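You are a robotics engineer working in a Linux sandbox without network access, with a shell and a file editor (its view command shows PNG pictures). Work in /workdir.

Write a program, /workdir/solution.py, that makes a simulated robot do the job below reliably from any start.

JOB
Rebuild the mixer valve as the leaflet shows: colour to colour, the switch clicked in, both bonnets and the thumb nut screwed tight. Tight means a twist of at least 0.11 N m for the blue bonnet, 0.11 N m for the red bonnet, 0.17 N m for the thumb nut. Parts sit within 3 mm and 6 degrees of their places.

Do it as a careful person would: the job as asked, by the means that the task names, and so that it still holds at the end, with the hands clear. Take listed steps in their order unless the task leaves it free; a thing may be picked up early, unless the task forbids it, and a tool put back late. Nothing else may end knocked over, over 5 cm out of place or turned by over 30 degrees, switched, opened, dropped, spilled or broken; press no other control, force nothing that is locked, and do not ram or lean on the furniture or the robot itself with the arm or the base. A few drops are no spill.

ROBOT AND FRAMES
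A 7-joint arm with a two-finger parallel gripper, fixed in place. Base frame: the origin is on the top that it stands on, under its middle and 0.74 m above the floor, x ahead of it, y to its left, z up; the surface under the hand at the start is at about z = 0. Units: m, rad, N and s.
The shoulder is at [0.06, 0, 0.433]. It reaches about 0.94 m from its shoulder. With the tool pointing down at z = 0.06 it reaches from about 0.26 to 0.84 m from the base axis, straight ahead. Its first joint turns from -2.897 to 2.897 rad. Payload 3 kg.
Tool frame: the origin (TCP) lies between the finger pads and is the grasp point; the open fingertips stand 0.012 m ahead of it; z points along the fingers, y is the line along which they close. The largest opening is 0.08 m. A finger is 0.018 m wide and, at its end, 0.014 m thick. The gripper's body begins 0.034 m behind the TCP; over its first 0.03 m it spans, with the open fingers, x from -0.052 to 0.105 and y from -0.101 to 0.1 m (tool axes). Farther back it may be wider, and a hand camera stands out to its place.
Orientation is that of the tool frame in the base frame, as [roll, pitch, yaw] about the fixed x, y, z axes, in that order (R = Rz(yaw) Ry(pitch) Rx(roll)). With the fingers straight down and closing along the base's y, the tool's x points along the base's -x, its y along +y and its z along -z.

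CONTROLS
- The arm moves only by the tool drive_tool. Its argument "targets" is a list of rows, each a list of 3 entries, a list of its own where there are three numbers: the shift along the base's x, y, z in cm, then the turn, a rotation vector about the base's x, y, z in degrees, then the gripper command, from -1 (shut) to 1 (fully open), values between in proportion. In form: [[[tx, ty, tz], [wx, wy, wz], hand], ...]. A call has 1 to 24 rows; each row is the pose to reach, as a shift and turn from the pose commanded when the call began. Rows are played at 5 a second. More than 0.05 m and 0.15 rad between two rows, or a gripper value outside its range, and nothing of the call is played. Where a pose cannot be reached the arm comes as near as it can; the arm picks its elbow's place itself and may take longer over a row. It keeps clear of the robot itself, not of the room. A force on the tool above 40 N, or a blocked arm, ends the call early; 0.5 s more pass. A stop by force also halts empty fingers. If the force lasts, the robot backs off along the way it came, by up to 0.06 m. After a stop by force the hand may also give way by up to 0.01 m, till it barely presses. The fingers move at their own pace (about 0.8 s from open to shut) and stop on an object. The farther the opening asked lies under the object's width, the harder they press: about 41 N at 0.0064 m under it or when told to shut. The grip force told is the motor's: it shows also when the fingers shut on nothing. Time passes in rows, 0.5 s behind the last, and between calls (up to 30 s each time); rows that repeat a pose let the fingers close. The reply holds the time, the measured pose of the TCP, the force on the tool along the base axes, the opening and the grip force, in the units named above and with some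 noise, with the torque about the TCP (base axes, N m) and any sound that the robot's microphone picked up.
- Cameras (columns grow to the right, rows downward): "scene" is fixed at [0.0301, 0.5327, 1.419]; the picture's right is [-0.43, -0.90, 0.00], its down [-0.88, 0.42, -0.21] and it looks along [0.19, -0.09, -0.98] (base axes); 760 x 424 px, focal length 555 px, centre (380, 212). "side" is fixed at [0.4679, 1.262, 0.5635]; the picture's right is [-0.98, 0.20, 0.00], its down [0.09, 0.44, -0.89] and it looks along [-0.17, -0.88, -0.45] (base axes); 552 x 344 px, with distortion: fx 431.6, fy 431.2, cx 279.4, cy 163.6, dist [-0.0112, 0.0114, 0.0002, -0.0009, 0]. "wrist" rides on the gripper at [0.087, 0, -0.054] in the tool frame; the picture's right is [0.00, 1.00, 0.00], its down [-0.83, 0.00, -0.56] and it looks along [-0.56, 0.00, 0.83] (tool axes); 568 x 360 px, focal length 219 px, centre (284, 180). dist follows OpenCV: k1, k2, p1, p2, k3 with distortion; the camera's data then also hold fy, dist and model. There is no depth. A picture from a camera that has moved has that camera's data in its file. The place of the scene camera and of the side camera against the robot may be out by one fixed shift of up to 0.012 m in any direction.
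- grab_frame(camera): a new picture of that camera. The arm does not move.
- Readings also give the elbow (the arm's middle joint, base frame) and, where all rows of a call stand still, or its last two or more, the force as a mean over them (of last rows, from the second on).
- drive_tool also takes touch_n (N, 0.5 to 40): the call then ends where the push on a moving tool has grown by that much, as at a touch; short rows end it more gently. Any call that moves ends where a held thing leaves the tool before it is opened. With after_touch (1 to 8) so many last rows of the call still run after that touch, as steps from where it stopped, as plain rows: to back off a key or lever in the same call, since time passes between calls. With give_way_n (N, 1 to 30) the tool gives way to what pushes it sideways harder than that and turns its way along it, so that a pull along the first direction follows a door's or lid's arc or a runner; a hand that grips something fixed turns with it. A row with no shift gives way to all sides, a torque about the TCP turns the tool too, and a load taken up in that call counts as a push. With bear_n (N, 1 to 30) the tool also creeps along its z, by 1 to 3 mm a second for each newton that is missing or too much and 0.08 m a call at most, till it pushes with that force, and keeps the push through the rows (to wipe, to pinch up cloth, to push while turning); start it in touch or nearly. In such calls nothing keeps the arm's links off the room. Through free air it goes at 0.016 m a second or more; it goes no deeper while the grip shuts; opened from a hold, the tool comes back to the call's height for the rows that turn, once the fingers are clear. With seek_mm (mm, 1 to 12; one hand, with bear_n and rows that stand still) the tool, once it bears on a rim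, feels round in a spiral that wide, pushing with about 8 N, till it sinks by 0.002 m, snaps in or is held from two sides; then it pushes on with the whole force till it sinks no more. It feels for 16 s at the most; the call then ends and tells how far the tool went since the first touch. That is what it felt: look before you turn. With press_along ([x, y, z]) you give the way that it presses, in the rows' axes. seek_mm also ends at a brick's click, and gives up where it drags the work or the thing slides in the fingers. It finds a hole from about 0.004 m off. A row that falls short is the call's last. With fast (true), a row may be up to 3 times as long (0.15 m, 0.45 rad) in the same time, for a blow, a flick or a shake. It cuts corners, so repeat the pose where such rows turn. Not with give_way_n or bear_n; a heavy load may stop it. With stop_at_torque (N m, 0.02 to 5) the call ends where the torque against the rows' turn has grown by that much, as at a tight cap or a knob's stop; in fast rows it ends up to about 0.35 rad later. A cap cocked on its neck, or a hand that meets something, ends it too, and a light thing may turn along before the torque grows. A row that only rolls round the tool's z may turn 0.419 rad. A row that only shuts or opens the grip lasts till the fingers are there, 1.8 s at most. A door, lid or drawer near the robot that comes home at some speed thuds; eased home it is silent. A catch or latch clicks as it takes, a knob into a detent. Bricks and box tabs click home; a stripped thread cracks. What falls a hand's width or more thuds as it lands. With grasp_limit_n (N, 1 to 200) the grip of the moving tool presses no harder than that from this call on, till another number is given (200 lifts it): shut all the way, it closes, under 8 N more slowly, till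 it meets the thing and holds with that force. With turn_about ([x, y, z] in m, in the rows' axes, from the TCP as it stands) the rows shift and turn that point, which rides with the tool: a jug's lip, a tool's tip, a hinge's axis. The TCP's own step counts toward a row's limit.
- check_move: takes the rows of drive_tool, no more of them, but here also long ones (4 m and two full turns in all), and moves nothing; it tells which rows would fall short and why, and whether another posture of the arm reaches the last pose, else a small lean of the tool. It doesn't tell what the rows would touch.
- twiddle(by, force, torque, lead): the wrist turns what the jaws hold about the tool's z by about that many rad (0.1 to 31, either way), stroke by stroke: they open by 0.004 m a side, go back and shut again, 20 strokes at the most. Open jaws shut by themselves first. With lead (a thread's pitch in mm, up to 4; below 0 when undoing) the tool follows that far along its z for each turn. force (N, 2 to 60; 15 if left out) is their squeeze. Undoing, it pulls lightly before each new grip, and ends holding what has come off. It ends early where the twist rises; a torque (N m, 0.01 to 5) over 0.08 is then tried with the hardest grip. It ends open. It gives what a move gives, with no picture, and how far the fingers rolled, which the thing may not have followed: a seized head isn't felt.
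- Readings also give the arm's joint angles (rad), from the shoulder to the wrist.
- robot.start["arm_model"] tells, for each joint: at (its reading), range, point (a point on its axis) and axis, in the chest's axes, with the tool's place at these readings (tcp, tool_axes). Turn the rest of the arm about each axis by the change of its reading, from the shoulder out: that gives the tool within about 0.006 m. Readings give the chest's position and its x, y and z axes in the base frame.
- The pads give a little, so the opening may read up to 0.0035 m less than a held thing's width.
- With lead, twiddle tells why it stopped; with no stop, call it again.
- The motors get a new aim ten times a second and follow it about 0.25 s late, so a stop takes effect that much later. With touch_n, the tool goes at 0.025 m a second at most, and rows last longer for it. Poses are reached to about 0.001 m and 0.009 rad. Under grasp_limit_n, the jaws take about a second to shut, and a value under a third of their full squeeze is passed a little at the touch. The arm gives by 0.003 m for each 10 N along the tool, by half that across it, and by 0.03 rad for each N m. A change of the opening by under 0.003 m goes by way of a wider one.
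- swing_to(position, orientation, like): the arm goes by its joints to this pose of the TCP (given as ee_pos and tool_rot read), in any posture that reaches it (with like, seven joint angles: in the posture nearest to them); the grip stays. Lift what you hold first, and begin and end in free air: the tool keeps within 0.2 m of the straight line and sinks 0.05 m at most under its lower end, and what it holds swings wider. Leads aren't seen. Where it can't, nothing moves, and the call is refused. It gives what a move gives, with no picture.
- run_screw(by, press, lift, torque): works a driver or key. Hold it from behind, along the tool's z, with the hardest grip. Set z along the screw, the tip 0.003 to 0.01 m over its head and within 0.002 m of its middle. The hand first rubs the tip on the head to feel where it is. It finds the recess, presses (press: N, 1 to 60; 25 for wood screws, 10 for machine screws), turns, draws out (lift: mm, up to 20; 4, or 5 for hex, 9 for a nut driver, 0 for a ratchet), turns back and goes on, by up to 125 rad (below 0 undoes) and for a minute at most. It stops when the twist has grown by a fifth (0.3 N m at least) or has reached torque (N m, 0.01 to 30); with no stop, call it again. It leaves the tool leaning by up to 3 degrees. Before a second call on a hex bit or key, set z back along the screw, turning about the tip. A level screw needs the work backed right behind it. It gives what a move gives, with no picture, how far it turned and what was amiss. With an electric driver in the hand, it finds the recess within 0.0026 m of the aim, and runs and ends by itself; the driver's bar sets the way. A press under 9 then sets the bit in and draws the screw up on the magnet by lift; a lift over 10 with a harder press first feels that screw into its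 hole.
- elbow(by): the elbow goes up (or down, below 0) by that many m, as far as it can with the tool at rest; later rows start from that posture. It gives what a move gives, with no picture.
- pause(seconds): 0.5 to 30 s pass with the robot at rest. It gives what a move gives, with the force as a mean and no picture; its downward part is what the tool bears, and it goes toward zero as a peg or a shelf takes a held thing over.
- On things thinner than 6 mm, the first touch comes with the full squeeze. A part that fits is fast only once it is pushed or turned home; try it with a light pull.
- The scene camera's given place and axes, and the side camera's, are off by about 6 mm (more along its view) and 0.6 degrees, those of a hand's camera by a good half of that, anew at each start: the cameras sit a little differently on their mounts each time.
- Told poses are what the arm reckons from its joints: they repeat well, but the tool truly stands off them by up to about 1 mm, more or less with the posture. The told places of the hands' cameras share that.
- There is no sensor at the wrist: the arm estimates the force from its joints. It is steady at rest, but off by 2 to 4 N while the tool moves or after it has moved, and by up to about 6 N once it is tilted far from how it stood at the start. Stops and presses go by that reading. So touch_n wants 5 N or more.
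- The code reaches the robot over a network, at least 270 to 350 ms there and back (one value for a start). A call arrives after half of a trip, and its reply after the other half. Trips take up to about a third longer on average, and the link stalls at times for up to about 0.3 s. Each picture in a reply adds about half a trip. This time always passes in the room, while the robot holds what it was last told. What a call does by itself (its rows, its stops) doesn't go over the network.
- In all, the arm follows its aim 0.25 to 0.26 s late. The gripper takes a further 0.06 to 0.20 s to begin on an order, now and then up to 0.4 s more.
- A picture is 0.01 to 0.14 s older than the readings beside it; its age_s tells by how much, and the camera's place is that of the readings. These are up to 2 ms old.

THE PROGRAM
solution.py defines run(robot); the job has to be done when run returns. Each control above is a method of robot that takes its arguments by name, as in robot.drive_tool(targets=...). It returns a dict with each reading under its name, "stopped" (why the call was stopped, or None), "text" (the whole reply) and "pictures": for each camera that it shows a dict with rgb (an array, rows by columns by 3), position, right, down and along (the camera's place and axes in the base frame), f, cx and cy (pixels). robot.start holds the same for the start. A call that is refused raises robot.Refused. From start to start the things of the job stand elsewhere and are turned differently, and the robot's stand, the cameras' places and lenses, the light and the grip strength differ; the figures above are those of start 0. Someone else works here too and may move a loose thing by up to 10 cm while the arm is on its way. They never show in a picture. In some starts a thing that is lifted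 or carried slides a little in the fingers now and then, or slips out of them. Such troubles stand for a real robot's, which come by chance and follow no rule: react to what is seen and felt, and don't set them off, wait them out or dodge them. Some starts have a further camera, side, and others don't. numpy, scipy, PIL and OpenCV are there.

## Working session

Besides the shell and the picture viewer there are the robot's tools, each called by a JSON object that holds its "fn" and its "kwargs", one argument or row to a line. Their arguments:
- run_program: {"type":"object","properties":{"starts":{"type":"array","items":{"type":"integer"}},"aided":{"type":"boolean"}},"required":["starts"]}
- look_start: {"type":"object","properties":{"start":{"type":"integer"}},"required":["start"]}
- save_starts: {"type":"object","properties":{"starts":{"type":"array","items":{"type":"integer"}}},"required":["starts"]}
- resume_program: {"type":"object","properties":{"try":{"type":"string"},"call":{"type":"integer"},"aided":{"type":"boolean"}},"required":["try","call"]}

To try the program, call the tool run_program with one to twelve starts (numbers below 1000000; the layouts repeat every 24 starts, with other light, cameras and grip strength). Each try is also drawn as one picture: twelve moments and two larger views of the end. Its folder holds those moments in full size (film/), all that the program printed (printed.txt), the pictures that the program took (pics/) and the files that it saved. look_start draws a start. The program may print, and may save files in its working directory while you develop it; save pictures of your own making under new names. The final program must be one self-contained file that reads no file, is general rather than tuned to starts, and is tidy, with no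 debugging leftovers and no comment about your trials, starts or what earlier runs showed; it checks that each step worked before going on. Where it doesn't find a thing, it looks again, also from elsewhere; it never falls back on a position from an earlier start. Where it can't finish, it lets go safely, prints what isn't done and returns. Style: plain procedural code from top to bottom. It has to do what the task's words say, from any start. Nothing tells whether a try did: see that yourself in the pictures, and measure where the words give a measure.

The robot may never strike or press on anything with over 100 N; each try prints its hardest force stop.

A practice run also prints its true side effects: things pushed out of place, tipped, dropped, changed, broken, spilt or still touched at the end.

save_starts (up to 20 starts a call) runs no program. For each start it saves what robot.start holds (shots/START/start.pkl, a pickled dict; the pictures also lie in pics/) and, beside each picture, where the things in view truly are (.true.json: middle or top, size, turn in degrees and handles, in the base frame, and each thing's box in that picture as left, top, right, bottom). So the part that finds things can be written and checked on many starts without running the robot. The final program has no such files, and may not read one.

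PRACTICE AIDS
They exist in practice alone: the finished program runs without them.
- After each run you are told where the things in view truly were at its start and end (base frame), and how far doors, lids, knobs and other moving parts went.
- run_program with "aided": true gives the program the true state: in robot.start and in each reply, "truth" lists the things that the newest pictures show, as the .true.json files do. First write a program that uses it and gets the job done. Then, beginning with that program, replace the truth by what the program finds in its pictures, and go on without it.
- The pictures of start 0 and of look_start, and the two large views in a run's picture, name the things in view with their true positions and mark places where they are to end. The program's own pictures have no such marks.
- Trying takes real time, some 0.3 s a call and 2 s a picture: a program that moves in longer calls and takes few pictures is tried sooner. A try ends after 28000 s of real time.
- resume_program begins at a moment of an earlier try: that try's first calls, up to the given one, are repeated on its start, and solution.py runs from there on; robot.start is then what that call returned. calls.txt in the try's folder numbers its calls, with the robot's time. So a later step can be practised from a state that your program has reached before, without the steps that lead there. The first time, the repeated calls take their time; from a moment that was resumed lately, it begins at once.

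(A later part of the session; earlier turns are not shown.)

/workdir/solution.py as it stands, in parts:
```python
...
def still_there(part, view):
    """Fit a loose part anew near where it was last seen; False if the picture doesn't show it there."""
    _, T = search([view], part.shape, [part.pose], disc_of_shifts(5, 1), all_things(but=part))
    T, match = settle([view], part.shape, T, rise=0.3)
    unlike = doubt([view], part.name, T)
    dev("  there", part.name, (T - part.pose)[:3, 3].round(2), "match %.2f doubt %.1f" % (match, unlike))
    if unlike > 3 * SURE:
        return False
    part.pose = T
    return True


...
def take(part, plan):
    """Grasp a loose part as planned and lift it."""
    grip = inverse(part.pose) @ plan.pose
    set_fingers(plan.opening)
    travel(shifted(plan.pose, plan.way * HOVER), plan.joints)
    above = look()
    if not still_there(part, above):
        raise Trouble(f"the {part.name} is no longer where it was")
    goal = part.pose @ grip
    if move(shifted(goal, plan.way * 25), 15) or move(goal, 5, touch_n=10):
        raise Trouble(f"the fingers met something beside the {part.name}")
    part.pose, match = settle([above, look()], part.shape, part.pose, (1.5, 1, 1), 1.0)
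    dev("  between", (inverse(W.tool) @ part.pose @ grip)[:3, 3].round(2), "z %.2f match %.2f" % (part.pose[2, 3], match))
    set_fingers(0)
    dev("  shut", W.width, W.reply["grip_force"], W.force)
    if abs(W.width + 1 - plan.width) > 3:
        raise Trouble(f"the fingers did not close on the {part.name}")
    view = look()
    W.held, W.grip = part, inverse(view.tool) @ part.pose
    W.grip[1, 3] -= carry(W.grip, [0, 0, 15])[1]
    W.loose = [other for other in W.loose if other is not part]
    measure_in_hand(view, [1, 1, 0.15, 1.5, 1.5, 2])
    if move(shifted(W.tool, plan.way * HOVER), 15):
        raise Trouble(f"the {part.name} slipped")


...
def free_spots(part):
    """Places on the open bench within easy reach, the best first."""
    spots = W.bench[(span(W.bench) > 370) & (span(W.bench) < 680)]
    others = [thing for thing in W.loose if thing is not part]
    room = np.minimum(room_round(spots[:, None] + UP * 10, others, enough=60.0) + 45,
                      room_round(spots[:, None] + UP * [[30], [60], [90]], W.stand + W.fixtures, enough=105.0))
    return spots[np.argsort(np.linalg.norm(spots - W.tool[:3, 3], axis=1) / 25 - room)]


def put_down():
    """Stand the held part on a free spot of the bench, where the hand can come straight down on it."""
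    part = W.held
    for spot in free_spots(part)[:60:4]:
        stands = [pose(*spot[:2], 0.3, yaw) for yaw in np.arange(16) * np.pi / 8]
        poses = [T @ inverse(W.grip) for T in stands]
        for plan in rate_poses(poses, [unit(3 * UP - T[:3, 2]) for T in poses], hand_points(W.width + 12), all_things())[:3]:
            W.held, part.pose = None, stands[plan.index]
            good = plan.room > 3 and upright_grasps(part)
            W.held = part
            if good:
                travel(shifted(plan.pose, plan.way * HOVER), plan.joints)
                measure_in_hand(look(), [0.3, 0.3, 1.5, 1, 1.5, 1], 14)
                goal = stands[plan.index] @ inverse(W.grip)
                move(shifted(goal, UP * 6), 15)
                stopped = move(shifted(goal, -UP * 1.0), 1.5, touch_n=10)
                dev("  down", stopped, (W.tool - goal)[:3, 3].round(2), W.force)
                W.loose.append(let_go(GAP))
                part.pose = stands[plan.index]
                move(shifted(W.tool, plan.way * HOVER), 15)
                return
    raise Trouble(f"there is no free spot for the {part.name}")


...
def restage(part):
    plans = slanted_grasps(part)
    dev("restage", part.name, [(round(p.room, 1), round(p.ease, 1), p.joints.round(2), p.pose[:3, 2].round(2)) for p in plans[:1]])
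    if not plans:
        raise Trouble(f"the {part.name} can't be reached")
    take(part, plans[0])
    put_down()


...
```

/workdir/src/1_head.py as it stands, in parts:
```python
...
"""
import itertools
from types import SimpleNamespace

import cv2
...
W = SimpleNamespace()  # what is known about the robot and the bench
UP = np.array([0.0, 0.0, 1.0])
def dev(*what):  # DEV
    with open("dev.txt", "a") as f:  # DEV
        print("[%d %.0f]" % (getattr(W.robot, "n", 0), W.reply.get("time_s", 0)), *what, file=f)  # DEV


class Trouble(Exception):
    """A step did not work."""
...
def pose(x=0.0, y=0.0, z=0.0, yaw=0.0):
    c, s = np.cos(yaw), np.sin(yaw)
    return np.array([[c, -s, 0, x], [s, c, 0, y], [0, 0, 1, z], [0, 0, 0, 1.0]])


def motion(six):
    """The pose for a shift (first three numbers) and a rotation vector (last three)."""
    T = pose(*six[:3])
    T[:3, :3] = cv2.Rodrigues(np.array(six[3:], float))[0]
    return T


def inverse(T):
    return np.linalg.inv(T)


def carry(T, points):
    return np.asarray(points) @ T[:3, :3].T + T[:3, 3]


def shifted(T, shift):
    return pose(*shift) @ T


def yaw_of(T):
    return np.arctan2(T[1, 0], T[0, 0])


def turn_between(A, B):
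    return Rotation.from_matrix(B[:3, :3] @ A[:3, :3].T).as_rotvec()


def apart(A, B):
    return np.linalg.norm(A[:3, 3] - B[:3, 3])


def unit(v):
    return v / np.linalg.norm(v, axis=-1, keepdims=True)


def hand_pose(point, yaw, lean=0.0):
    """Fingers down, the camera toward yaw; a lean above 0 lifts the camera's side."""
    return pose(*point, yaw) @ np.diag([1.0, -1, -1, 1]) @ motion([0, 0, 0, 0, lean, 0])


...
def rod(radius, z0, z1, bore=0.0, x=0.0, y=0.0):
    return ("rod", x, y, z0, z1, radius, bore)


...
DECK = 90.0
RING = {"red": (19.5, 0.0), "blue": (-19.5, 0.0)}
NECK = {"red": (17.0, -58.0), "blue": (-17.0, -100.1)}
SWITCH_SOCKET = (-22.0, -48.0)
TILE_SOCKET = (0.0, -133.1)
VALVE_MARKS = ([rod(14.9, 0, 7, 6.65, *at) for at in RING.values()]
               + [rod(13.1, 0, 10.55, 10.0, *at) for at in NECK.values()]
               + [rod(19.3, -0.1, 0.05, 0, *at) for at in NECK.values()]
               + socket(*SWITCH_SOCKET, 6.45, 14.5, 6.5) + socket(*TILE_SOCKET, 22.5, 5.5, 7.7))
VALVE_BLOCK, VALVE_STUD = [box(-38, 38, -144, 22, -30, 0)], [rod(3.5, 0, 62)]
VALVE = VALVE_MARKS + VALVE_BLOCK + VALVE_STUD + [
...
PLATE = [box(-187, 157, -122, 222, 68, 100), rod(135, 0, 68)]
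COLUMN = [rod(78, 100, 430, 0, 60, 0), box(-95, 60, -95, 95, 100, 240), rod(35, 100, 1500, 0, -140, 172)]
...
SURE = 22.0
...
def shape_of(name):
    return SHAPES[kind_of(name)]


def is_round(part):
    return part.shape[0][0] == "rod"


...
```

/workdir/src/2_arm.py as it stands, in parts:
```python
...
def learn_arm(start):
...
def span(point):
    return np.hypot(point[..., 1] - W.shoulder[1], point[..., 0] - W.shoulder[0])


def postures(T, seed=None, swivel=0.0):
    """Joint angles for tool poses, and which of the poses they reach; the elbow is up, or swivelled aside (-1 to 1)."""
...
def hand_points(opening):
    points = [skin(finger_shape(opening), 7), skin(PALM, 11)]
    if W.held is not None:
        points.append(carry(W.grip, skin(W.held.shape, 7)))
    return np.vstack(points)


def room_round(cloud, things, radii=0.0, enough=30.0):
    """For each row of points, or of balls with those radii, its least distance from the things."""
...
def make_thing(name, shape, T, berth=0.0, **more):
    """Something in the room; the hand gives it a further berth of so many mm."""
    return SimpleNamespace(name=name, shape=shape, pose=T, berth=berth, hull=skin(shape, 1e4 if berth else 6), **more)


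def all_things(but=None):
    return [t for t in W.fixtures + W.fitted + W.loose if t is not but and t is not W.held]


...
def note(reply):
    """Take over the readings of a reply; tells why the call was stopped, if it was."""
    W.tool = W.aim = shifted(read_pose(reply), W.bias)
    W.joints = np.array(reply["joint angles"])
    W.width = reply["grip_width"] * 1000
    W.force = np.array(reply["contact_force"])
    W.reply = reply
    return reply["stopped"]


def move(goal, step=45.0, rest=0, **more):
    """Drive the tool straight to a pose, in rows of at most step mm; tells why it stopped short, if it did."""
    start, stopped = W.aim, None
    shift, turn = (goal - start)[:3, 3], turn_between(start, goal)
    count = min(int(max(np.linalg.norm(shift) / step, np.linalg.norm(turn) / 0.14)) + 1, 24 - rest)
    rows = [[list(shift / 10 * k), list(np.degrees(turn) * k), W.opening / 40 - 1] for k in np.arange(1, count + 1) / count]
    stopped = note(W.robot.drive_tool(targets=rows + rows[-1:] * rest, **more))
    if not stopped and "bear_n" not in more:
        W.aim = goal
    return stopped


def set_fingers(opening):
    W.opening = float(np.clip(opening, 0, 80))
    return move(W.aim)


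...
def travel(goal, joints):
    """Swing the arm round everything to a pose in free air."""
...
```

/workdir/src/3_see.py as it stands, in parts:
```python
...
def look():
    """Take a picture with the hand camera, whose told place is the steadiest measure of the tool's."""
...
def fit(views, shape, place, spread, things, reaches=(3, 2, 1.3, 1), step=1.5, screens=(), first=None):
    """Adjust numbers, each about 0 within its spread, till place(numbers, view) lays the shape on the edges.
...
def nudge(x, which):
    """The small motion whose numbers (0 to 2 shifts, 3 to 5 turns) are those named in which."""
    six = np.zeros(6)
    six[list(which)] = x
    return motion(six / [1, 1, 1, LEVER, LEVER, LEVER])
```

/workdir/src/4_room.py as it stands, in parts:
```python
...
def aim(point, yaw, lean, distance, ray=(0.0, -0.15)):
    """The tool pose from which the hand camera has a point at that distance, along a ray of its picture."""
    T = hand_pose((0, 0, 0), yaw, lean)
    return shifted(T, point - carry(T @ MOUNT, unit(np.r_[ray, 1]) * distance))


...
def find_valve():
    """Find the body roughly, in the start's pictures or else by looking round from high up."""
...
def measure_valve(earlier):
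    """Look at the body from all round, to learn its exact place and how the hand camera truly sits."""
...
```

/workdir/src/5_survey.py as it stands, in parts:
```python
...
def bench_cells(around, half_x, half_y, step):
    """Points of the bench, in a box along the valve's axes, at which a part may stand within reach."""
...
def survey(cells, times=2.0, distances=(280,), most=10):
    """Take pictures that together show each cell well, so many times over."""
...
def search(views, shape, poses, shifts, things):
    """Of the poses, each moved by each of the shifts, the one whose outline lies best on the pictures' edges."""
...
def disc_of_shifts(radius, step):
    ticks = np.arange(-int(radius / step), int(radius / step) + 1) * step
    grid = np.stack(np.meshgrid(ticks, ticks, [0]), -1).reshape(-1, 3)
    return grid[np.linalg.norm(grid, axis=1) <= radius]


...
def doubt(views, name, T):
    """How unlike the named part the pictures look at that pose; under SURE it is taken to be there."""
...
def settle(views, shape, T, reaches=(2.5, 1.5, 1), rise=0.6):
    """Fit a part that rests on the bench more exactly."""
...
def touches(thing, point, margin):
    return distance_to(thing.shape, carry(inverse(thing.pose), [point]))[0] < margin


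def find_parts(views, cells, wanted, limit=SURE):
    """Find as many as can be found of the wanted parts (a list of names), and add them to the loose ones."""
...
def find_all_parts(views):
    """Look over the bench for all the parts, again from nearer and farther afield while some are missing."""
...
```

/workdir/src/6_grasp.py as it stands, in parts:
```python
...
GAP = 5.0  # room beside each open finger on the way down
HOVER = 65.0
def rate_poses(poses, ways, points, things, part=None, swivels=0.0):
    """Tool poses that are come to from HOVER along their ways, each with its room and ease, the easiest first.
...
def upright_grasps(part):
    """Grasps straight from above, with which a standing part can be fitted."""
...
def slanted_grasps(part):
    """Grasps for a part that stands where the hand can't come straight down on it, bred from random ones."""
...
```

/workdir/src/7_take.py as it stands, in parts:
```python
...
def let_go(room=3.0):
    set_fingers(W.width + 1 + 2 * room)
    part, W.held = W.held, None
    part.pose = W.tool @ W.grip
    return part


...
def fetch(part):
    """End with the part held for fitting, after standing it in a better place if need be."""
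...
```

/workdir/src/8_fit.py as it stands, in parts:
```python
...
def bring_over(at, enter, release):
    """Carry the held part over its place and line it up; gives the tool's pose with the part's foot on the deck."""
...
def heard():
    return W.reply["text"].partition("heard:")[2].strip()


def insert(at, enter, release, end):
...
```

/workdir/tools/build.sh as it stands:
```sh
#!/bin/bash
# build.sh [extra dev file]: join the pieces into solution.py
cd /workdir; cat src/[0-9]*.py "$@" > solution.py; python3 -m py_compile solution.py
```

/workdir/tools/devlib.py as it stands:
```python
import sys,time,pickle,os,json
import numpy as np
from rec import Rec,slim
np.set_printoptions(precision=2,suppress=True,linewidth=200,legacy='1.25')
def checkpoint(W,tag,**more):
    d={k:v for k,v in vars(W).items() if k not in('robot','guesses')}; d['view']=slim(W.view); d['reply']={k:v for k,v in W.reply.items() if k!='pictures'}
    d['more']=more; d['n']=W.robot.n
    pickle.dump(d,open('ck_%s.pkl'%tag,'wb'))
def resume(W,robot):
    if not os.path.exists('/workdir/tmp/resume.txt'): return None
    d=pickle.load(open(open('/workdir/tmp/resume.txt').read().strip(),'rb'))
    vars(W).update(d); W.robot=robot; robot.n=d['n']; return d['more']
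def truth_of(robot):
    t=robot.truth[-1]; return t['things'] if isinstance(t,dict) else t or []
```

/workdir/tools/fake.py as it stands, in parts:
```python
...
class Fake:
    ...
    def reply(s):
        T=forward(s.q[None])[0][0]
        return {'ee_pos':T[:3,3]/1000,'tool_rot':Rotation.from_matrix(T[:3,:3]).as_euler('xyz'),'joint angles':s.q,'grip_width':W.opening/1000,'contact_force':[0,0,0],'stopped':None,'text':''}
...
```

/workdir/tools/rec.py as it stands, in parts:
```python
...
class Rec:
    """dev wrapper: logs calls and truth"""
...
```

View /workdir/tmp/a.png

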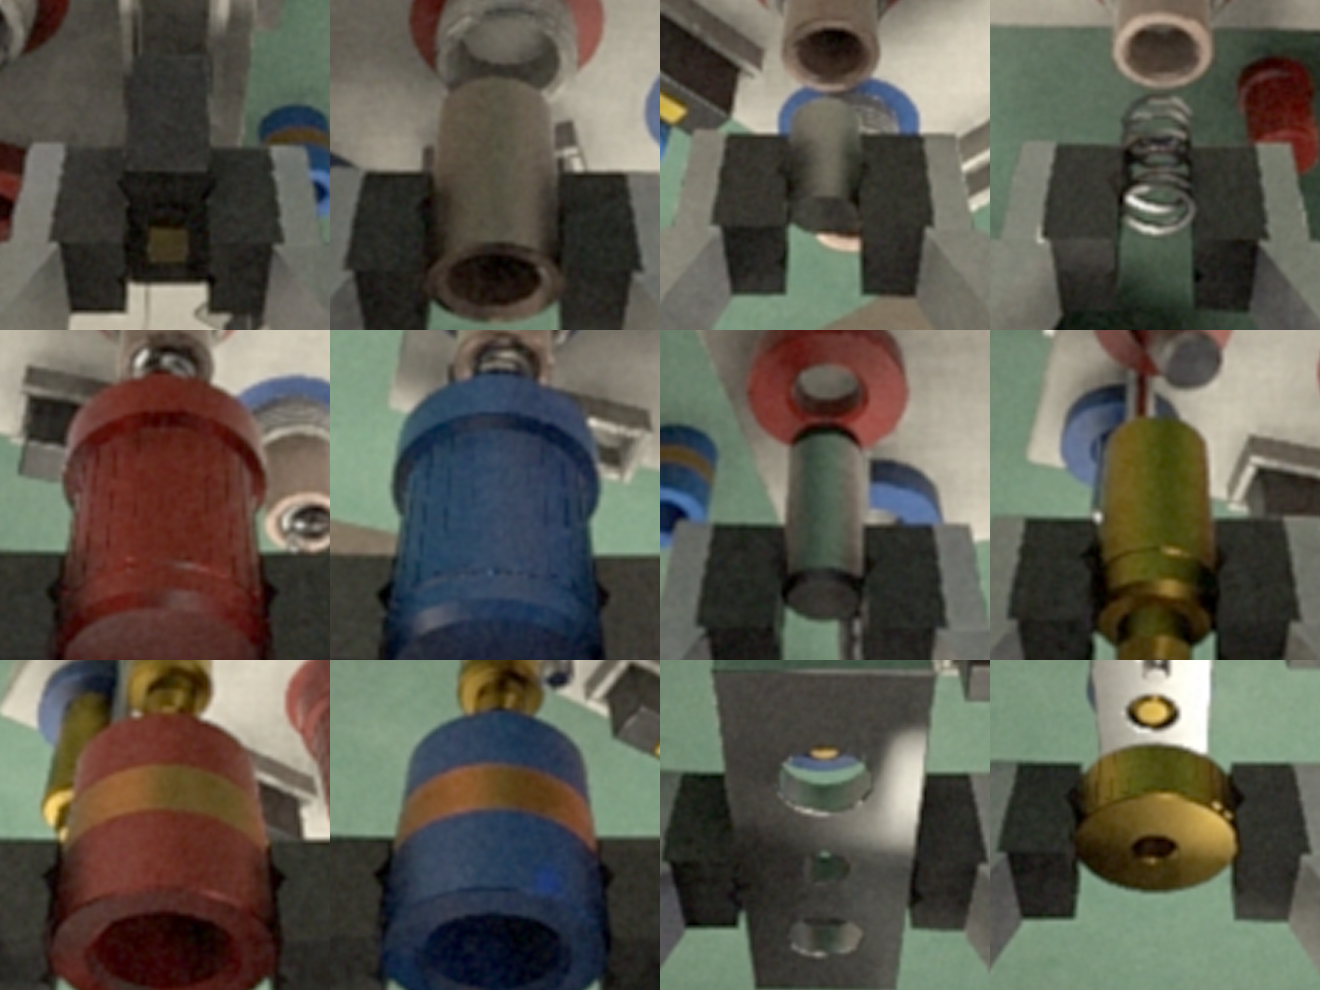

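```bash
cd /workdir; cat > dev/a3.py <<'E'
def run(robot):
    import sys; sys.path.insert(0,'/workdir/tools')
    from devlib import Rec,checkpoint,resume,truth_of
    robot=Rec(robot); more=resume(W,robot)
    part=[p for p in W.loose if p.name=='switch'][0]
    fetch(part)
    home=bring_over(SWITCH_SOCKET,6.5,0)
    move(shifted(home,UP*10),6)
    def go(z):
        st=move(shifted(home,UP*z),1,rest=2); dev('z',z,(W.tool-home)[:3,3].round(1),W.force,heard(),st)
    for z in (4,2,1,0,-0.5,-1,-1.5,-2,-2.5,-3,-4,-5,-6,-7,-4,-2,-1,0,0.5,1,1.5,2,2.5,3,4,5,6,2,0,-1,-2,-3,-4,-1): go(z)
    st=move(shifted(home,UP*-12),1.5,touch_n=20); dev('touch',(W.tool-home)[:3,3].round(1),W.force,heard(),st)
    for z in (-1,-2,-3,-4,-1): go(z)
    let_go(); dev('open',heard(),W.force); move(shifted(W.tool,UP*50),15); dev('up',heard()); look()
E
tools/build.sh dev/a3.py; echo /workdir/runs/015_start0/ck_0.pkl > tmp/resume.txt
```

```text
(no output)
```

{"fn": "resume_program", "kwargs": {
  "try": "015_start0",
  "call": 34,
  "aided": true
}}

```text
start 0: the program ran to its end; ended at 182 s after 72 calls; force stops 0; side effects: none; picture: runs/020_start0/film.png
truly, at the start (base frame, m): ceramic sleeve middle [0.301, 0.427, 0.015], turned -117.0 degrees; white piston middle [0.533, 0.554, 0.009], turned -100.0 degrees; flow spring middle [0.543, 0.612, 0.009], turned -104.0 degrees; steel core middle [0.519, 0.367, 0.015], turned -145.0 degrees; brass tube middle [0.625, 0.456, 0.019], turned -106.0 degrees; blue coil middle [0.519, 0.29, 0.016], turned -161.0 degrees; ceramic sleeve middle [0.238, 0.389, 0.015], turned -104.0 degrees; white piston middle [0.165, 0.292, 0.009], turned -166.0 degrees; steel core middle [0.193, 0.382, 0.015], turned -135.0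 degrees; brass tube middle [0.153, 0.21, 0.019], turned -132.0 degrees; red coil middle [0.478, 0.203, 0.016], turned -158.0 degrees; steel yoke middle [0.629, 0.377, 0.009], turned -145.0 degrees; cola tile middle [0.284, 0.05, 0.014], turned -133.0 degrees; blue bonnet middle [0.434, 0.453, 0.02], turned -151.0 degrees; red bonnet middle [0.298, 0.201, 0.02], turned -102.0 degrees; thumb nut middle [0.588, 0.649, 0.007], turned -164.0 degrees
truly, at the end (base frame, m): ceramic sleeve middle [0.301, 0.427, 0.015], turned -117.0 degrees; white piston middle [0.533, 0.554, 0.009], turned -100.0 degrees; flow spring middle [0.543, 0.612, 0.009], turned -104.0 degrees; steel core middle [0.519, 0.367, 0.015], turned -145.0 degrees; brass tube middle [0.625, 0.456, 0.019], turned -106.0 degrees; blue coil middle [0.519, 0.29, 0.016], turned -161.0 degrees; ceramic sleeve middle [0.238, 0.389, 0.015], turned -104.0 degrees; white piston middle [0.165, 0.292, 0.009], turned -166.0 degrees; steel core middle [0.193, 0.382, 0.015], turned -135.0 degrees; brass tube middle [0.153, 0.21, 0.019], turned -132.0 degrees; red coil middle [0.478, 0.203, 0.016], turned -158.0 degrees; steel yoke middle [0.629, 0.377, 0.009], turned -145.0 degrees; cola tile middle [0.284, 0.05, 0.014], turned -133.0 degrees; blue bonnet middle [0.434, 0.453, 0.02], turned -151.0 degrees; red bonnet middle [0.298, 0.201, 0.02], turned -102.0 degrees; thumb nut middle [0.588, 0.649, 0.007], turned -164.0 degrees
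```

```bash
cd /workdir; cat runs/020*/dev.txt | cut -c1-200
```

```text
[34 55] restage switch [(9.8, 9.2, array([ 0.91,  0.45,  0.  ,  2.75,  0.03, -0.06, -0.09]), array([-0., -0., -1.]))]
[37 71]   there switch [-0.07  0.18 -0.2 ] match 0.70 doubt 5.8
[40 75]   between [-1.   -0.36  1.53] z -1.60 match 0.69
[41 76]   shut 27.2 41.1 [ 0.6 -1.3 -0.9]
[42 76]   in hand [-1.84  0.25 -0.04] match 0.70 foot [-3.99  0.3  22.5 ] axis [ 2.55 -0.43] | free [-4.43  0.29 22.86] [ 2.38 -0.46]
[45 81]   in hand [-0.22  0.01  0.04] match 0.75 foot [-4.22  0.31 22.54] axis [ 2.99 -0.62] | free [-4.6   0.26 22.88] [ 2.51 -0.72]
[47 85]   down None [ 0.23 -0.04 -0.86] [-0.8 -0.9 -0.4]
[52 93]   there switch [-0.87 -2.31 -0.09] match 0.65 doubt 17.7
[55 97]   between [-0.81  0.09  0.69] z -0.25 match 0.62
[56 99]   shut 11.1 40.8 [-0.1  0.4  0.5]
[57 99]   in hand [-0.11 -0.24  0.02] match 0.57 foot [-0.85 -0.28 24.11] axis [ 0.1 -0.8] | free [-2.23 -0.24 25.78] [-1.61 -0.66]
[58 102]   plans [(0, 3.5, 3.7), (1, 2.8, 2.0)]
[62 109]   in hand [0.43 0.13 0.63] match 0.50 foot [-0.42 -0.14 24.73] axis [-2.12 -0.78] | free [-0.4  -0.14 24.77] [-2.95 -0.61]
[62 109]   valve [-0.08  0.2  -0.08 -0.1 ] match 0.64
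[64 114] z 4 [-0.  -0.2  3.3] [-0.1 -1.5 -0.2]  None
[65 115] z 2 [ 0.1 -0.4  1.9] [-0.7 -1.9  0.2]  None
[66 117] z 1 [ 0.1 -0.1  0.8] [-1.1 -3.2  0.5]  None
[67 119] z 0 [-0.  -0.5 -0. ] [-0.8 -1.5  2. ]  None
[68 120] z -0.5 [-0.  -0.5 -0. ] [-0.1 -1.2  2.1]  None
[69 122] z -1 [ 0.2 -0.8 -0.9] [-0.3 -5.3  1.3] snap None
[70 123] z -1.5 [ 0.2 -0.8 -0.9] [-1.  -5.6  3.6]  None
[71 124] z -2 [ 0.2 -0.8 -0.9] [-1.1 -5.5  4. ]  None
[72 126] z -2.5 [ 0.2 -0.8 -0.9] [-1.7 -6.1  6.8]  None
[73 127] z -3 [ 0.2 -0.8 -0.9] [-2.  -6.   6.9]  None
[74 129] z -4 [ 0.2 -0.8 -0.9] [-2.8 -6.7  9.6]  None
[75 130] z -5 [ 0.2 -0.8 -0.9] [-3.7 -8.  12.1]  None
[76 132] z -6 [ 0.2 -0.8 -0.9] [-4.3 -8.6 14.8]  None
[77 134] z -7 [ 0.2 -0.8 -0.9] [-5.2 -9.3 17.4]  None
[78 136] z -4 [ 0.2 -0.8 -0.9] [-3.6 -6.9  8.7]  None
[79 138] z -2 [ 0.2 -0.8 -0.9] [-1.9 -5.4  3.4]  None
[80 139] z -1 [ 0.2 -0.8 -0.9] [-0.9 -4.2  0.8]  None
[81 141] z 0 [ 0.2 -0.8 -0.9] [-0.2 -3.7 -2.2]  None
[82 142] z 0.5 [ 0.2 -0.8 -0.9] [-0.2 -3.8 -2.1]  None
[83 144] z 1 [ 0.2 -0.8 -0.9] [ 0.  -3.9 -5.1]  None
[84 145] z 1.5 [ 0.2 -0.8 -0.9] [ 0.  -3.6 -5.1]  None
[85 147] z 2 [ 0.1 -0.4  1.7] [-0.4 -2.8 -0.9] pop None
[86 148] z 2.5 [ 0.1 -0.4  1.9] [-0.4 -3.  -0.6]  None
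[87 150] z 3 [-0.  -0.5  3.1] [-0.2 -1.5 -0.7]  None
[88 151] z 4 [ 0.1 -0.3  3.6] [-1.4 -3.3 -1. ]  None
[89 153] z 5 [ 0.1 -0.3  4.5] [-0.8 -2.6 -1.5]  None
[90 155] z 6 [-0.  -0.2  5. ] [-1.6 -3.4 -0.9]  None
[91 157] z 2 [ 0.1 -0.2  2.3] [-1.2 -3.9  0.3]  None
[92 159] z 0 [-0.  -0.4  0.3] [-0.3 -2.3  2.1]  None
[93 160] z -1 [ 0.3 -0.7 -0.9] [-1.5 -4.   1.1] snap None
[94 162] z -2 [ 0.3 -0.7 -0.9] [-2.4 -4.1  3.3]  None
[95 164] z -3 [ 0.3 -0.7 -0.9] [-3.  -5.2  5.3]  None
[96 165] z -4 [ 0.3 -0.7 -0.9] [-3.5 -6.   8.4]  None
[97 167] z -1 [ 0.3 -0.7 -0.9] [-0.6 -3.9  0.8]  None
[98 170] touch [ 0.3 -0.8 -0.9] [ 1.3 -1.3  0.3]  stopped in row 6: the force on the tool changed by as much as was asked; the commanded pose now lies on the row's line, as far along as the tool got
[99 171] z -1 [ 0.3 -0.7 -0.9] [ 2.  -5.4  0.1]  None
[100 173] z -2 [ 0.3 -0.6 -0.9] [ 1.3 -6.1  2.7]  None
[101 174] z -3 [ 0.3 -0.6 -0.9] [ 0.7 -7.1  5.3]  None
[102 176] z -4 [ 0.3 -0.6 -0.9] [-0.2 -7.9  8. ]  None
[103 178] z -1 [ 0.3 -0.7 -0.9] [ 1.6 -4.7  0. ]  None
[104 180] open  [ 0.7 -0.7  0.4]
[105 181] up 
```

```bash
cd /workdir; python3 - <<'E'
import re
p='src/1_head.py'; s=open(p).read()
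s=s.replace('''rod(14.9, 0, 7, 6.65, *at)''','''rod(14.9, 0, 7.5, 6.65, *at)''').replace("[rod(3.5, 0, 62)]","[rod(3, 0, 54)]")
open(p,'w').write(s)
p='src/2_arm.py'; s=open(p).read()
s=s.replace('''    W.reply = reply
    return reply["stopped"]
''','''    W.reply = reply
    if "heard" in reply["text"] or reply["stopped"]:  # DEV
        dev("    !", reply.get("heard"), reply["text"].partition("heard:")[2].split("\\n")[0], (reply["stopped"] or "")[:60])  # DEV
    for sound in re.findall(r"\\b(snap|pop)\\b", reply["text"]):
        W.clicked = sound == "snap"
    if W.held is not None and (W.width < 1.5 or "left the tool" in reply["text"]):
        part, W.held = W.held, None
        part.pose = W.tool @ W.grip
        W.lost.append(part)
        raise Trouble(f"the {part.name} slipped out of the fingers")
    return reply["stopped"]
''')
s=s.replace('''    start, stopped = W.aim, None
    shift, turn = (goal - start)[:3, 3], turn_between(start, goal)
''','''    shift, turn = (goal - W.aim)[:3, 3], turn_between(W.aim, goal)
''')
open(p,'w').write(s)
p='src/1_head.py'; s=open(p).read()
s=s.replace("import itertools\n","import itertools\nimport re\n")
open(p,'w').write(s)
E
cat > src/7_take.py <<'E'
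# ---------------------------------------------------------------- taking and putting down

def still_there(part, view):
    """Fit a loose part anew near where it was last seen; False if the picture doesn't show it there."""
    _, T = search([view], part.shape, [part.pose], disc_of_shifts(5, 1), all_things(but=part))
    T, match = settle([view], part.shape, T, rise=0.3)
    unlike = doubt([view], part.name, T)
    dev("  there", part.name, (T - part.pose)[:3, 3].round(2), "match %.2f doubt %.1f" % (match, unlike))
    if unlike > 3 * SURE:
        return False
    part.pose = T
    return True


def squared(part, grip):
    """A part's pose in the tool's frame after the flat pads have shut on it."""
    closing = grip[1, :3] * ([1, 1, 0] if is_round(part) else np.abs(grip[1, :3]) == np.abs(grip[1, :3]).max())
    grip = motion(np.r_[0, 0, 0, np.cross(grip[:3, :3] @ unit(closing), [0, 1, 0])]) @ grip
    return pose(0, -grip[1, 3]) @ grip


def measure_in_hand(view, just_taken=False):
    """Fit the held part's pose in the fingers, where it may have slid down since it was taken."""
    def place(x, view):
        return view.tool @ nudge(x, range(6)) @ W.grip

    before, things = W.grip, all_things()
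    if not just_taken:
        slack = np.clip(9.5 - carry(W.grip, W.held.hull)[:, 2].min(), 0.1, 14)
        _, T = search([view], W.held.shape, [view.tool @ W.grip], -UP * np.arange(-0.5, slack, 0.5)[:, None], things)
        W.grip = inverse(view.tool) @ T
    free, _ = fit([view], W.held.shape, place, [5, 2, 5, 8, 8, 8], things, (2.5, 1.5, 1, 1), 0.7)  # DEV
    free = nudge(free, range(6)) @ W.grip  # DEV
    spread = [1, 1, 0.1, 0.1, 0.2, 0.2] if just_taken else [0.15, 0.3, 1.5, 0.1, 0.2, 0.2]
    x, match = fit([view], W.held.shape, place, spread, things, (2.5, 1.5, 1, 1), 0.7)
    W.grip = nudge(x, range(6)) @ W.grip
    dev("  in hand", (W.grip - before)[:3, 3], "match %.2f" % match, "foot", W.grip[:3, 3], "axis", W.grip[:2, 2] * 100, "| free", free[:3, 3], free[:2, 2] * 100)


def lose(part, why):
    W.loose = [other for other in W.loose if other is not part]
    W.lost.append(part)
    raise Trouble(f"the {part.name} {why}")


def take(part, plans):
    """Grasp a loose part by the first of the plans that is unlike those that failed, and lift it."""
    plan = min(plans, key=lambda plan: sum(np.abs(plan.pose - T).max() < 3 for T in W.failed))
    W.failed.append(plan.pose)
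    grip = inverse(part.pose) @ plan.pose
    set_fingers(plan.opening)
    travel(shifted(plan.pose, plan.way * HOVER), plan.joints)
    above = look()
    if not still_there(part, above):
        lose(part, "is no longer where it was")
    goal = part.pose @ grip
    if move(shifted(goal, plan.way * 25), 15, touch_n=12) or move(goal, 5, touch_n=10):
        lose(part, "is not free for the fingers")
    part.pose, match = settle([above, look()], part.shape, part.pose, (1.5, 1, 1), 1.0)
    dev("  between", (inverse(W.tool) @ part.pose @ grip)[:3, 3].round(2), "z %.2f match %.2f" % (part.pose[2, 3], match))
    set_fingers(0)
    dev("  shut", W.width, W.reply["grip_force"], W.force)
    if abs(W.width + 1 - plan.width) > 3:
        set_fingers(plan.opening)
        lose(part, "was not between the fingers")
    view = look()
    W.held, W.grip = part, squared(part, inverse(view.tool) @ part.pose)
    W.loose = [other for other in W.loose if other is not part]
    W.failed.pop()
    measure_in_hand(view, just_taken=True)
    if move(shifted(W.tool, plan.way * HOVER), 15):
        raise Trouble(f"the {part.name} did not come up freely")


def let_go(room=3.0):
    part, W.held = W.held, None
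    part.pose = W.tool @ W.grip
    set_fingers(W.width + 1 + 2 * room)
    return part


def free_spots(part):
    """Places on the open bench within easy reach, the best first."""
    spots = W.bench[(span(W.bench) > 370) & (span(W.bench) < 680)]
    others = [thing for thing in W.loose if thing is not part]
    room = np.minimum(room_round(spots[:, None] + UP * 10, others, enough=60.0) + 45,
                      room_round(spots[:, None] + UP * [[30], [60], [90]], W.stand + W.fixtures, enough=105.0))
    return spots[np.argsort(np.linalg.norm(spots - W.tool[:3, 3], axis=1) / 25 - room)]


def put_down():
    """Stand the held part on a free spot of the bench, where the hand can come straight down on it."""
    part = W.held
    for spot in free_spots(part)[:60:4]:
        stands = [pose(*spot[:2], 0.0, yaw) for yaw in np.arange(16) * np.pi / 8]
        poses = [T @ inverse(W.grip) for T in stands]
        for plan in rate_poses(poses, [unit(3 * UP - T[:3, 2]) for T in poses], hand_points(W.width + 12), all_things())[:3]:
            W.held, part.pose = None, stands[plan.index]
            good = plan.room > 3 and upright_grasps(part)
            W.held = part
            if good:
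                travel(shifted(plan.pose, plan.way * HOVER), plan.joints)
                measure_in_hand(look())
                goal = stands[plan.index] @ inverse(W.grip)
                stopped = move(shifted(goal, UP * 12), 15) or move(shifted(goal, -UP * 1.5), 1.5, touch_n=10)
                dev("  down", bool(stopped), (W.tool - goal)[:3, 3].round(2), W.force)
                W.loose.append(let_go(GAP))
                part.pose = stands[plan.index]
                move(shifted(W.tool, plan.way * HOVER), 15)
                return
    raise Trouble(f"there is no free spot for the {part.name}")


def restage(part):
    """Stand a part in a better place, or else a neighbour that is in the way."""
    for other in sorted(W.loose, key=lambda other: apart(other.pose, part.pose))[:4]:
        if plans := upright_grasps(other) or slanted_grasps(other):
            dev("restage", other.name, [(round(p.room, 1), round(p.ease, 1), p.joints.round(2), p.pose[:3, 2].round(2)) for p in plans[:1]])
            take(other, plans)
            return put_down()
    raise Trouble(f"the {part.name} can't be reached")


def fetch(name):
    """End with such a part held for fitting, after standing it in a better place if need be."""
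    for _ in range(5):
        parts = sorted((part for part in W.loose if part.name == name), key=lambda part: abs(span(part.pose[:3, 3]) - 500))
        if not parts:
            raise Trouble(f"no {name} is to be seen")
        for part in parts:
            if plans := upright_grasps(part):
                return take(part, plans)
        restage(parts[0])
    raise Trouble(f"the {name} can't be taken")


def find_again(part):
    """Look for a part near where it was lost, then farther afield."""
    for half, distance in ((130, 230), (260, 260), (600, 260)):
        views = survey(bench_cells(part.pose[:3, 3], half, half, 25), distances=(distance,), most=14)
        if not find_parts(views, bench_cells(part.pose[:3, 3], half, half, 4), [part.name]):
            dev("  found", part.name, (W.loose[-1].pose - part.pose)[:3, 3], W.loose[-1].unlike)
            return
    raise Trouble(f"the {part.name} is not to be found")


E
cat > src/8_fit.py <<'E'
# ---------------------------------------------------------------- fitting

def step_for(name, at, enter, end, rest=None, pitch=0.0, torque=0.0):
    """A part, its place on the valve, and the heights of its foot as it enters, as it ends, and as it is first let go."""
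    return SimpleNamespace(name=name, at=at, enter=enter, end=end, rest=end if rest is None else rest, pitch=pitch, torque=torque)


STEPS = ([step_for("switch", SWITCH_SOCKET, 7, 0)]
         + [step_for("sleeve", at, 10.6, 0) for at in NECK.values()]
         + [step_for("piston", at, 30, 0, 22) for at in NECK.values()]
         + [step_for("spring", at, 30, 18, 21) for at in NECK.values()]
         + [step_for(f"{colour} bonnet", at, 36, 3, 10, 2.0, 0.16) for colour, at in NECK.items()]
         + [step_for("core", at, 8, 0) for at in RING.values()]
         + [step_for("tube", at, 30, 8) for at in RING.values()]
         + [step_for(f"{colour} coil", at, 46, 8) for colour, at in RING.items()]
         + [step_for("yoke", (0, 0), 44, 28), step_for("nut", (0, 0), 54, 45, 52, 1.25, 0.24), step_for("tile", TILE_SOCKET, 8, 0)])


def seats_of(step):
    """The poses in the valve's frame that a part may end in."""
    yaws = np.arange(12) * np.pi / 6 if shape_of(step.name)[0][0] == "rod" else np.array([0, np.pi]) + np.pi / 2 * (step.name == "switch")
    return [pose(*step.at, step.end, yaw) for yaw in yaws]


def valve_from_here(view, more=()):
    """The valve's pose as this picture shows it, which takes out the arm's error in this posture."""
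    def place(x, view=None):
        return W.valve.pose @ nudge(x, (0, 1, 2, 5))

    screens = W.fitted + list(more) + ([make_thing("held", W.held.shape, view.tool @ W.grip)] if W.held else [])
    x, match = fit([view], VALVE_MARKS + VALVE_BLOCK, place, [1, 1, 0.7, 0.3], screens, (3, 2, 1.3, 1), 1.0, VALVE_STUD)
    dev("  valve", x.round(2), "match %.2f" % match)
    return place(x)


def bring_over(step):
    """Carry the held part over its place; gives the pose in the valve's frame that it is to end in."""
    part, seats = W.held, seats_of(step)
    poses = [shifted(W.valve.pose @ seat @ inverse(W.grip), UP * (step.rest - step.end)) for seat in seats]
    W.held = None
    plans = rate_poses(poses, [UP] * len(poses), hand_points(W.width + 7), all_things())
    W.held = part
    dev("  plans", [(p.index, round(p.room, 1), round(p.ease, 1)) for p in plans[:4]])
    if not plans:
        raise Trouble(f"the arm can't hold the {part.name} over its place")
    high = shifted(plans[0].pose, UP * (step.enter - step.rest + 45))
    travel(high, postures([high], plans[0].joints)[0][0])
    move(shifted(high, UP * -25), 12, touch_n=12)
    return seats[plans[0].index]


def lower(step, seat):
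    """Line the held part up by sight and let it down by touch; tells whether it went in."""
    view = look()
    measure_in_hand(view)
    home = shifted(valve_from_here(view) @ seat @ inverse(W.grip), -UP * step.end)
    lowest = step.rest - 6
    if step.rest > step.end and not step.torque:  # the part is let fall into the sleeve, and the fingers stay above that
        lowest = max(lowest, step.enter + 13 - W.grip[2, 3])
    if step.name == "switch":  # a stop by force can pull it out of its catch again
        lowest = 2.5
    move(shifted(home, UP * (step.enter + 4)), 6, touch_n=12)
    for feel in (True, True, False):
        stopped = move(shifted(home, UP * lowest), 1.5, touch_n=10)
        height = (W.tool - home)[2, 3]
        dev("  lower", step.name, bool(stopped), W.tool[:3, :3].T @ (W.tool - home)[:3, 3] * [1, 1, -1], W.force)
        if height < max(step.rest, lowest) + 3:
            return True
        if feel:
            move(W.aim, rest=3, bear_n=8, seek_mm=4)
            dev("  seek", W.tool[:3, :3].T @ (W.tool - home)[:3, 3] * [1, 1, -1], W.force, W.reply["text"].split("chest axes")[1].split("\n")[1:])
            home[:2, 3] = W.tool[:2, 3]
    move(shifted(home, UP * (step.enter + 20)), 6)
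    return False


def click_in():
    """Push the switch on till its catch is heard to take."""
    start = W.aim
    for depth in np.arange(2, 12, 1.0):
        if not W.clicked:
            move(shifted(start, -UP * depth), 1, rest=1)
    dev("  click", W.clicked, (W.aim - start)[2, 3], W.force)
    if not W.clicked:
        raise Trouble("the switch did not click in")


def screw_tight(step, axis):
    """Turn what stands between the fingers down its thread till it is tight."""
    start = W.tool[2, 3]
    for turn in [2.5] + [10] * 7:
        before = W.tool[2, 3]
        stopped = note(W.robot.twiddle(by=turn, force=15, torque=step.torque, lead=step.pitch))
        W.opening = W.width
        view = look()
        dev("  twiddle", bool(stopped), W.tool[:2, 3] - axis, "down %.2f" % (start - W.tool[2, 3]), W.force, W.width, W.reply["text"].split("chest axes")[1].split("\n")[1:])
        if stopped or start - W.tool[2, 3] > step.rest - step.end + 3:
            return
        move(hand_pose((*axis, W.tool[2, 3]), yaw_of(W.tool)))


def check_seat(step, part, seat):
    """Look whether a part that was let go sits in its place."""
    view = look()
    part.pose = valve_from_here(view, [make_thing("part", part.shape, W.valve.pose @ seat)]) @ seat

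    def place(x, view=None):
        return part.pose @ nudge(x, range(6))

    x, match = fit([view], part.shape, place, [0.5, 0.5, 2, 3, 3, 1], all_things(), (3, 2, 1.3, 1), 0.7)
    dev("  seat", step.name, x.round(2), "match %.2f" % match)
    part.pose = W.valve.pose @ seat


def fit_part(step):
    fetch(step.name)
    seat = bring_over(step)
    if not any(lower(step, seat) for _ in range(3)):
        raise Trouble(f"the {step.name} does not go in")
    if step.name == "switch":
        click_in()
    if step.torque:
        part, W.held = W.held, None
        screw_tight(step, carry(W.tool @ W.grip, [0, 0, 0])[:2])
        if hasattr(W.robot, "saw"): probe_torque()  # DEV
    else:
        part = let_go()
    move(shifted(W.tool, UP * 35), 12)
    check_seat(step, part, seat)
    W.fitted.append(part)
    move(shifted(W.tool, UP * 30), 15)


E
cat > src/9_run.py <<'E'
# ---------------------------------------------------------------- the job

def begin(robot):
    W.robot, W.mount_error, W.bias, W.opening, W.held, W.clicked = robot, np.eye(4), np.zeros(3), 80.0, None, False
    W.stand = [make_thing("plate", PLATE, np.eye(4), 2), make_thing("column", COLUMN, np.eye(4), 2)]
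    W.fixtures, W.fitted, W.loose, W.lost, W.failed = [], [], [], [], []
    learn_arm(robot.start)
    note(robot.start)


def back_off():
    """Lift the hand clear, and put down what it still holds."""
    move(shifted(W.tool, unit(2 * UP - W.tool[:3, 2]) * 50), 12, touch_n=15)
    if W.held is not None:
        put_down()


def persist(action, *arguments):
    """Try something again and again, each time after clearing up what went wrong."""
    for attempt in range(6):
        try:
            if attempt:
                back_off()
            while W.lost:
                find_again(W.lost[0])
                W.lost.pop(0)
            return action(*arguments)
        except Trouble as trouble:
            print(trouble)
            dev("TROUBLE", trouble)
            last = trouble
    raise last


def clear_round_valve():
    """Move those parts away from the valve that would be out of reach once it is built up."""
    finished = [make_thing(step.name, shape_of(step.name), W.valve.pose @ seats_of(step)[0]) for step in STEPS]
    for part in [part for part in W.loose if touches(W.valve, part.pose[:3, 3] + UP * DECK, 115)]:
        loose, W.loose, W.fitted = W.loose, [], finished
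        boxed_in = not upright_grasps(part)
        W.loose, W.fitted = loose, []
        if boxed_in and part.name != "switch" and (plans := upright_grasps(part) or slanted_grasps(part)):
            dev("clear", part.name)
            take(part, plans)
            put_down()


E
cat > dev/b1.py <<'E'
def probe_torque():
    op=W.opening; set_fingers(0); out=[]
    r=note(W.robot.pause(seconds=0.6)); out.append(W.reply['ft_torque'][2])
    for k in range(4):
        move(W.aim@pose(0,0,0,0.05),rest=2); out.append(W.reply['ft_torque'][2])
    set_fingers(op); out.append(W.reply['ft_torque'][2]); dev('  torque probe',out)
def run(robot):
    import sys,traceback; sys.path.insert(0,'/workdir/tools')
    from devlib import Rec,checkpoint,resume,truth_of,show_truth
    robot=Rec(robot); more=resume(W,robot)
    try:
        if more is None:
            begin(robot); views=measure_valve(find_valve()); dev('missing',find_all_parts(views)); checkpoint(W,'s',step=-1); more={'step':-1}
        if more['step']<0: persist(clear_round_valve)
        for k in range(max(more['step'],0),18):
            checkpoint(W,str(k),step=k); dev('== STEP',k,STEPS[k].name)
            persist(fit_part,STEPS[k]); show_truth(W,dev,STEPS[k].name)
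        dev('END',W.clicked); print('done',W.clicked)
    except Exception:
        dev(traceback.format_exc()); print(traceback.format_exc()[-300:]); checkpoint(W,'x',step=-2)
E
cat >> tools/devlib.py <<'E'
def show_truth(W,dev,name):
    inv=np.linalg.inv(W.valve.pose)
    dev('  truth',[((inv@np.r_[np.array(t['centre'])*1000,1])[:3].round(1),t['tilt']) for t in truth_of(W.robot) if name in t['name'] and t['centre'][2]>0.08])
E
rm -f tmp/resume.txt; tools/build.sh dev/b1.py; cat tools/fake.py; cat tmp/t13.py
```

```text
"""kinematic stand-in for planner tests"""
import sys,pickle; sys.path[:0]=['/workdir','/workdir/tools']
import solution as S
from solution import *
from cam import start
np.set_printoptions(precision=2,suppress=True,linewidth=170)
LAY=pickle.load(open('/workdir/tmp/layouts.pkl','rb'))
class Fake:
    class Refused(Exception): pass
    def __init__(s,n): s.start=start(n); s.q=np.array(s.start['joint angles']); s.swings=0; s.path=0
    def reply(s):
        T=forward(s.q[None])[0][0]
        return {'ee_pos':T[:3,3]/1000,'tool_rot':Rotation.from_matrix(T[:3,:3]).as_euler('xyz'),'joint angles':s.q,'grip_width':W.opening/1000,'contact_force':[0,0,0],'stopped':None,'text':''}
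    def swing_to(s,position,orientation,like):
        s.path+=np.abs(np.array(like)-s.q).max(); s.q=np.array(like); s.swings+=1; return s.reply()
    def grab_frame(s,camera):
        C=forward(s.q[None])[0][0]@MOUNT; p=dict(s.start['pictures']['wrist']); p.update(position=C[:3,3]/1000,right=C[:3,0],down=C[:3,1],along=C[:3,2]); return {'pictures':{'wrist':p}}
def setup(n):
    r=Fake(n); begin(r); T,Lf=LAY[n]; W.valve=make_thing('valve',VALVE,T)
    old=S.spot_leaflet; S.spot_leaflet=lambda v:(Lf,1); place_leaflet([]); S.spot_leaflet=old; look(); return r
import sys; sys.path.insert(0,'/workdir/tools')
from data import *
R=pickle.load(open('tmp/found.pkl','rb'))
ORDER=['switch','sleeve','piston','spring','bonnet','core','tube','coil','yoke','nut','tile']
for f in files()[int(sys.argv[1])::2]:
    d=load(f); W.loose=[make_thing(n,shape_of(n),T) for n,T,_ in R[f]]; out=[]; t=time.time(); easy=0
    for part in sorted(W.loose,key=lambda p:ORDER.index(kind_of(p.name))):
        if not upright_grasps(part):
            L=slanted_grasps(part)
            if L and L[0].room>6 and L[0].ease>4: easy+=1
            else: out.append('%s r%.0f>%s'%(part.name,span(part.pose[:3,3]),'%.0fdeg/room %.1f/ease %.1f'%(np.degrees(np.arccos(-L[0].pose[2,2])),L[0].room,L[0].ease) if L else 'NONE'))
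    print(f[-13:-11],'%.0fs'%(time.time()-t),easy,'; '.join(out),flush=True)
```

```bash
cd /workdir; python3 - <<'E'
p='src/7_take.py'; s=open(p).read()
s=s.replace("sum(np.abs(plan.pose - T).max() < 3 for T in W.failed))","sum(apart(plan.pose, T) < 10 and np.linalg.norm(turn_between(plan.pose, T)) < 0.4 for T in W.failed))")
open(p,'w').write(s)
E
tools/build.sh dev/b1.py; python3 -m pyflakes solution.py 2>/dev/null | head
```

```text
(no output)
```

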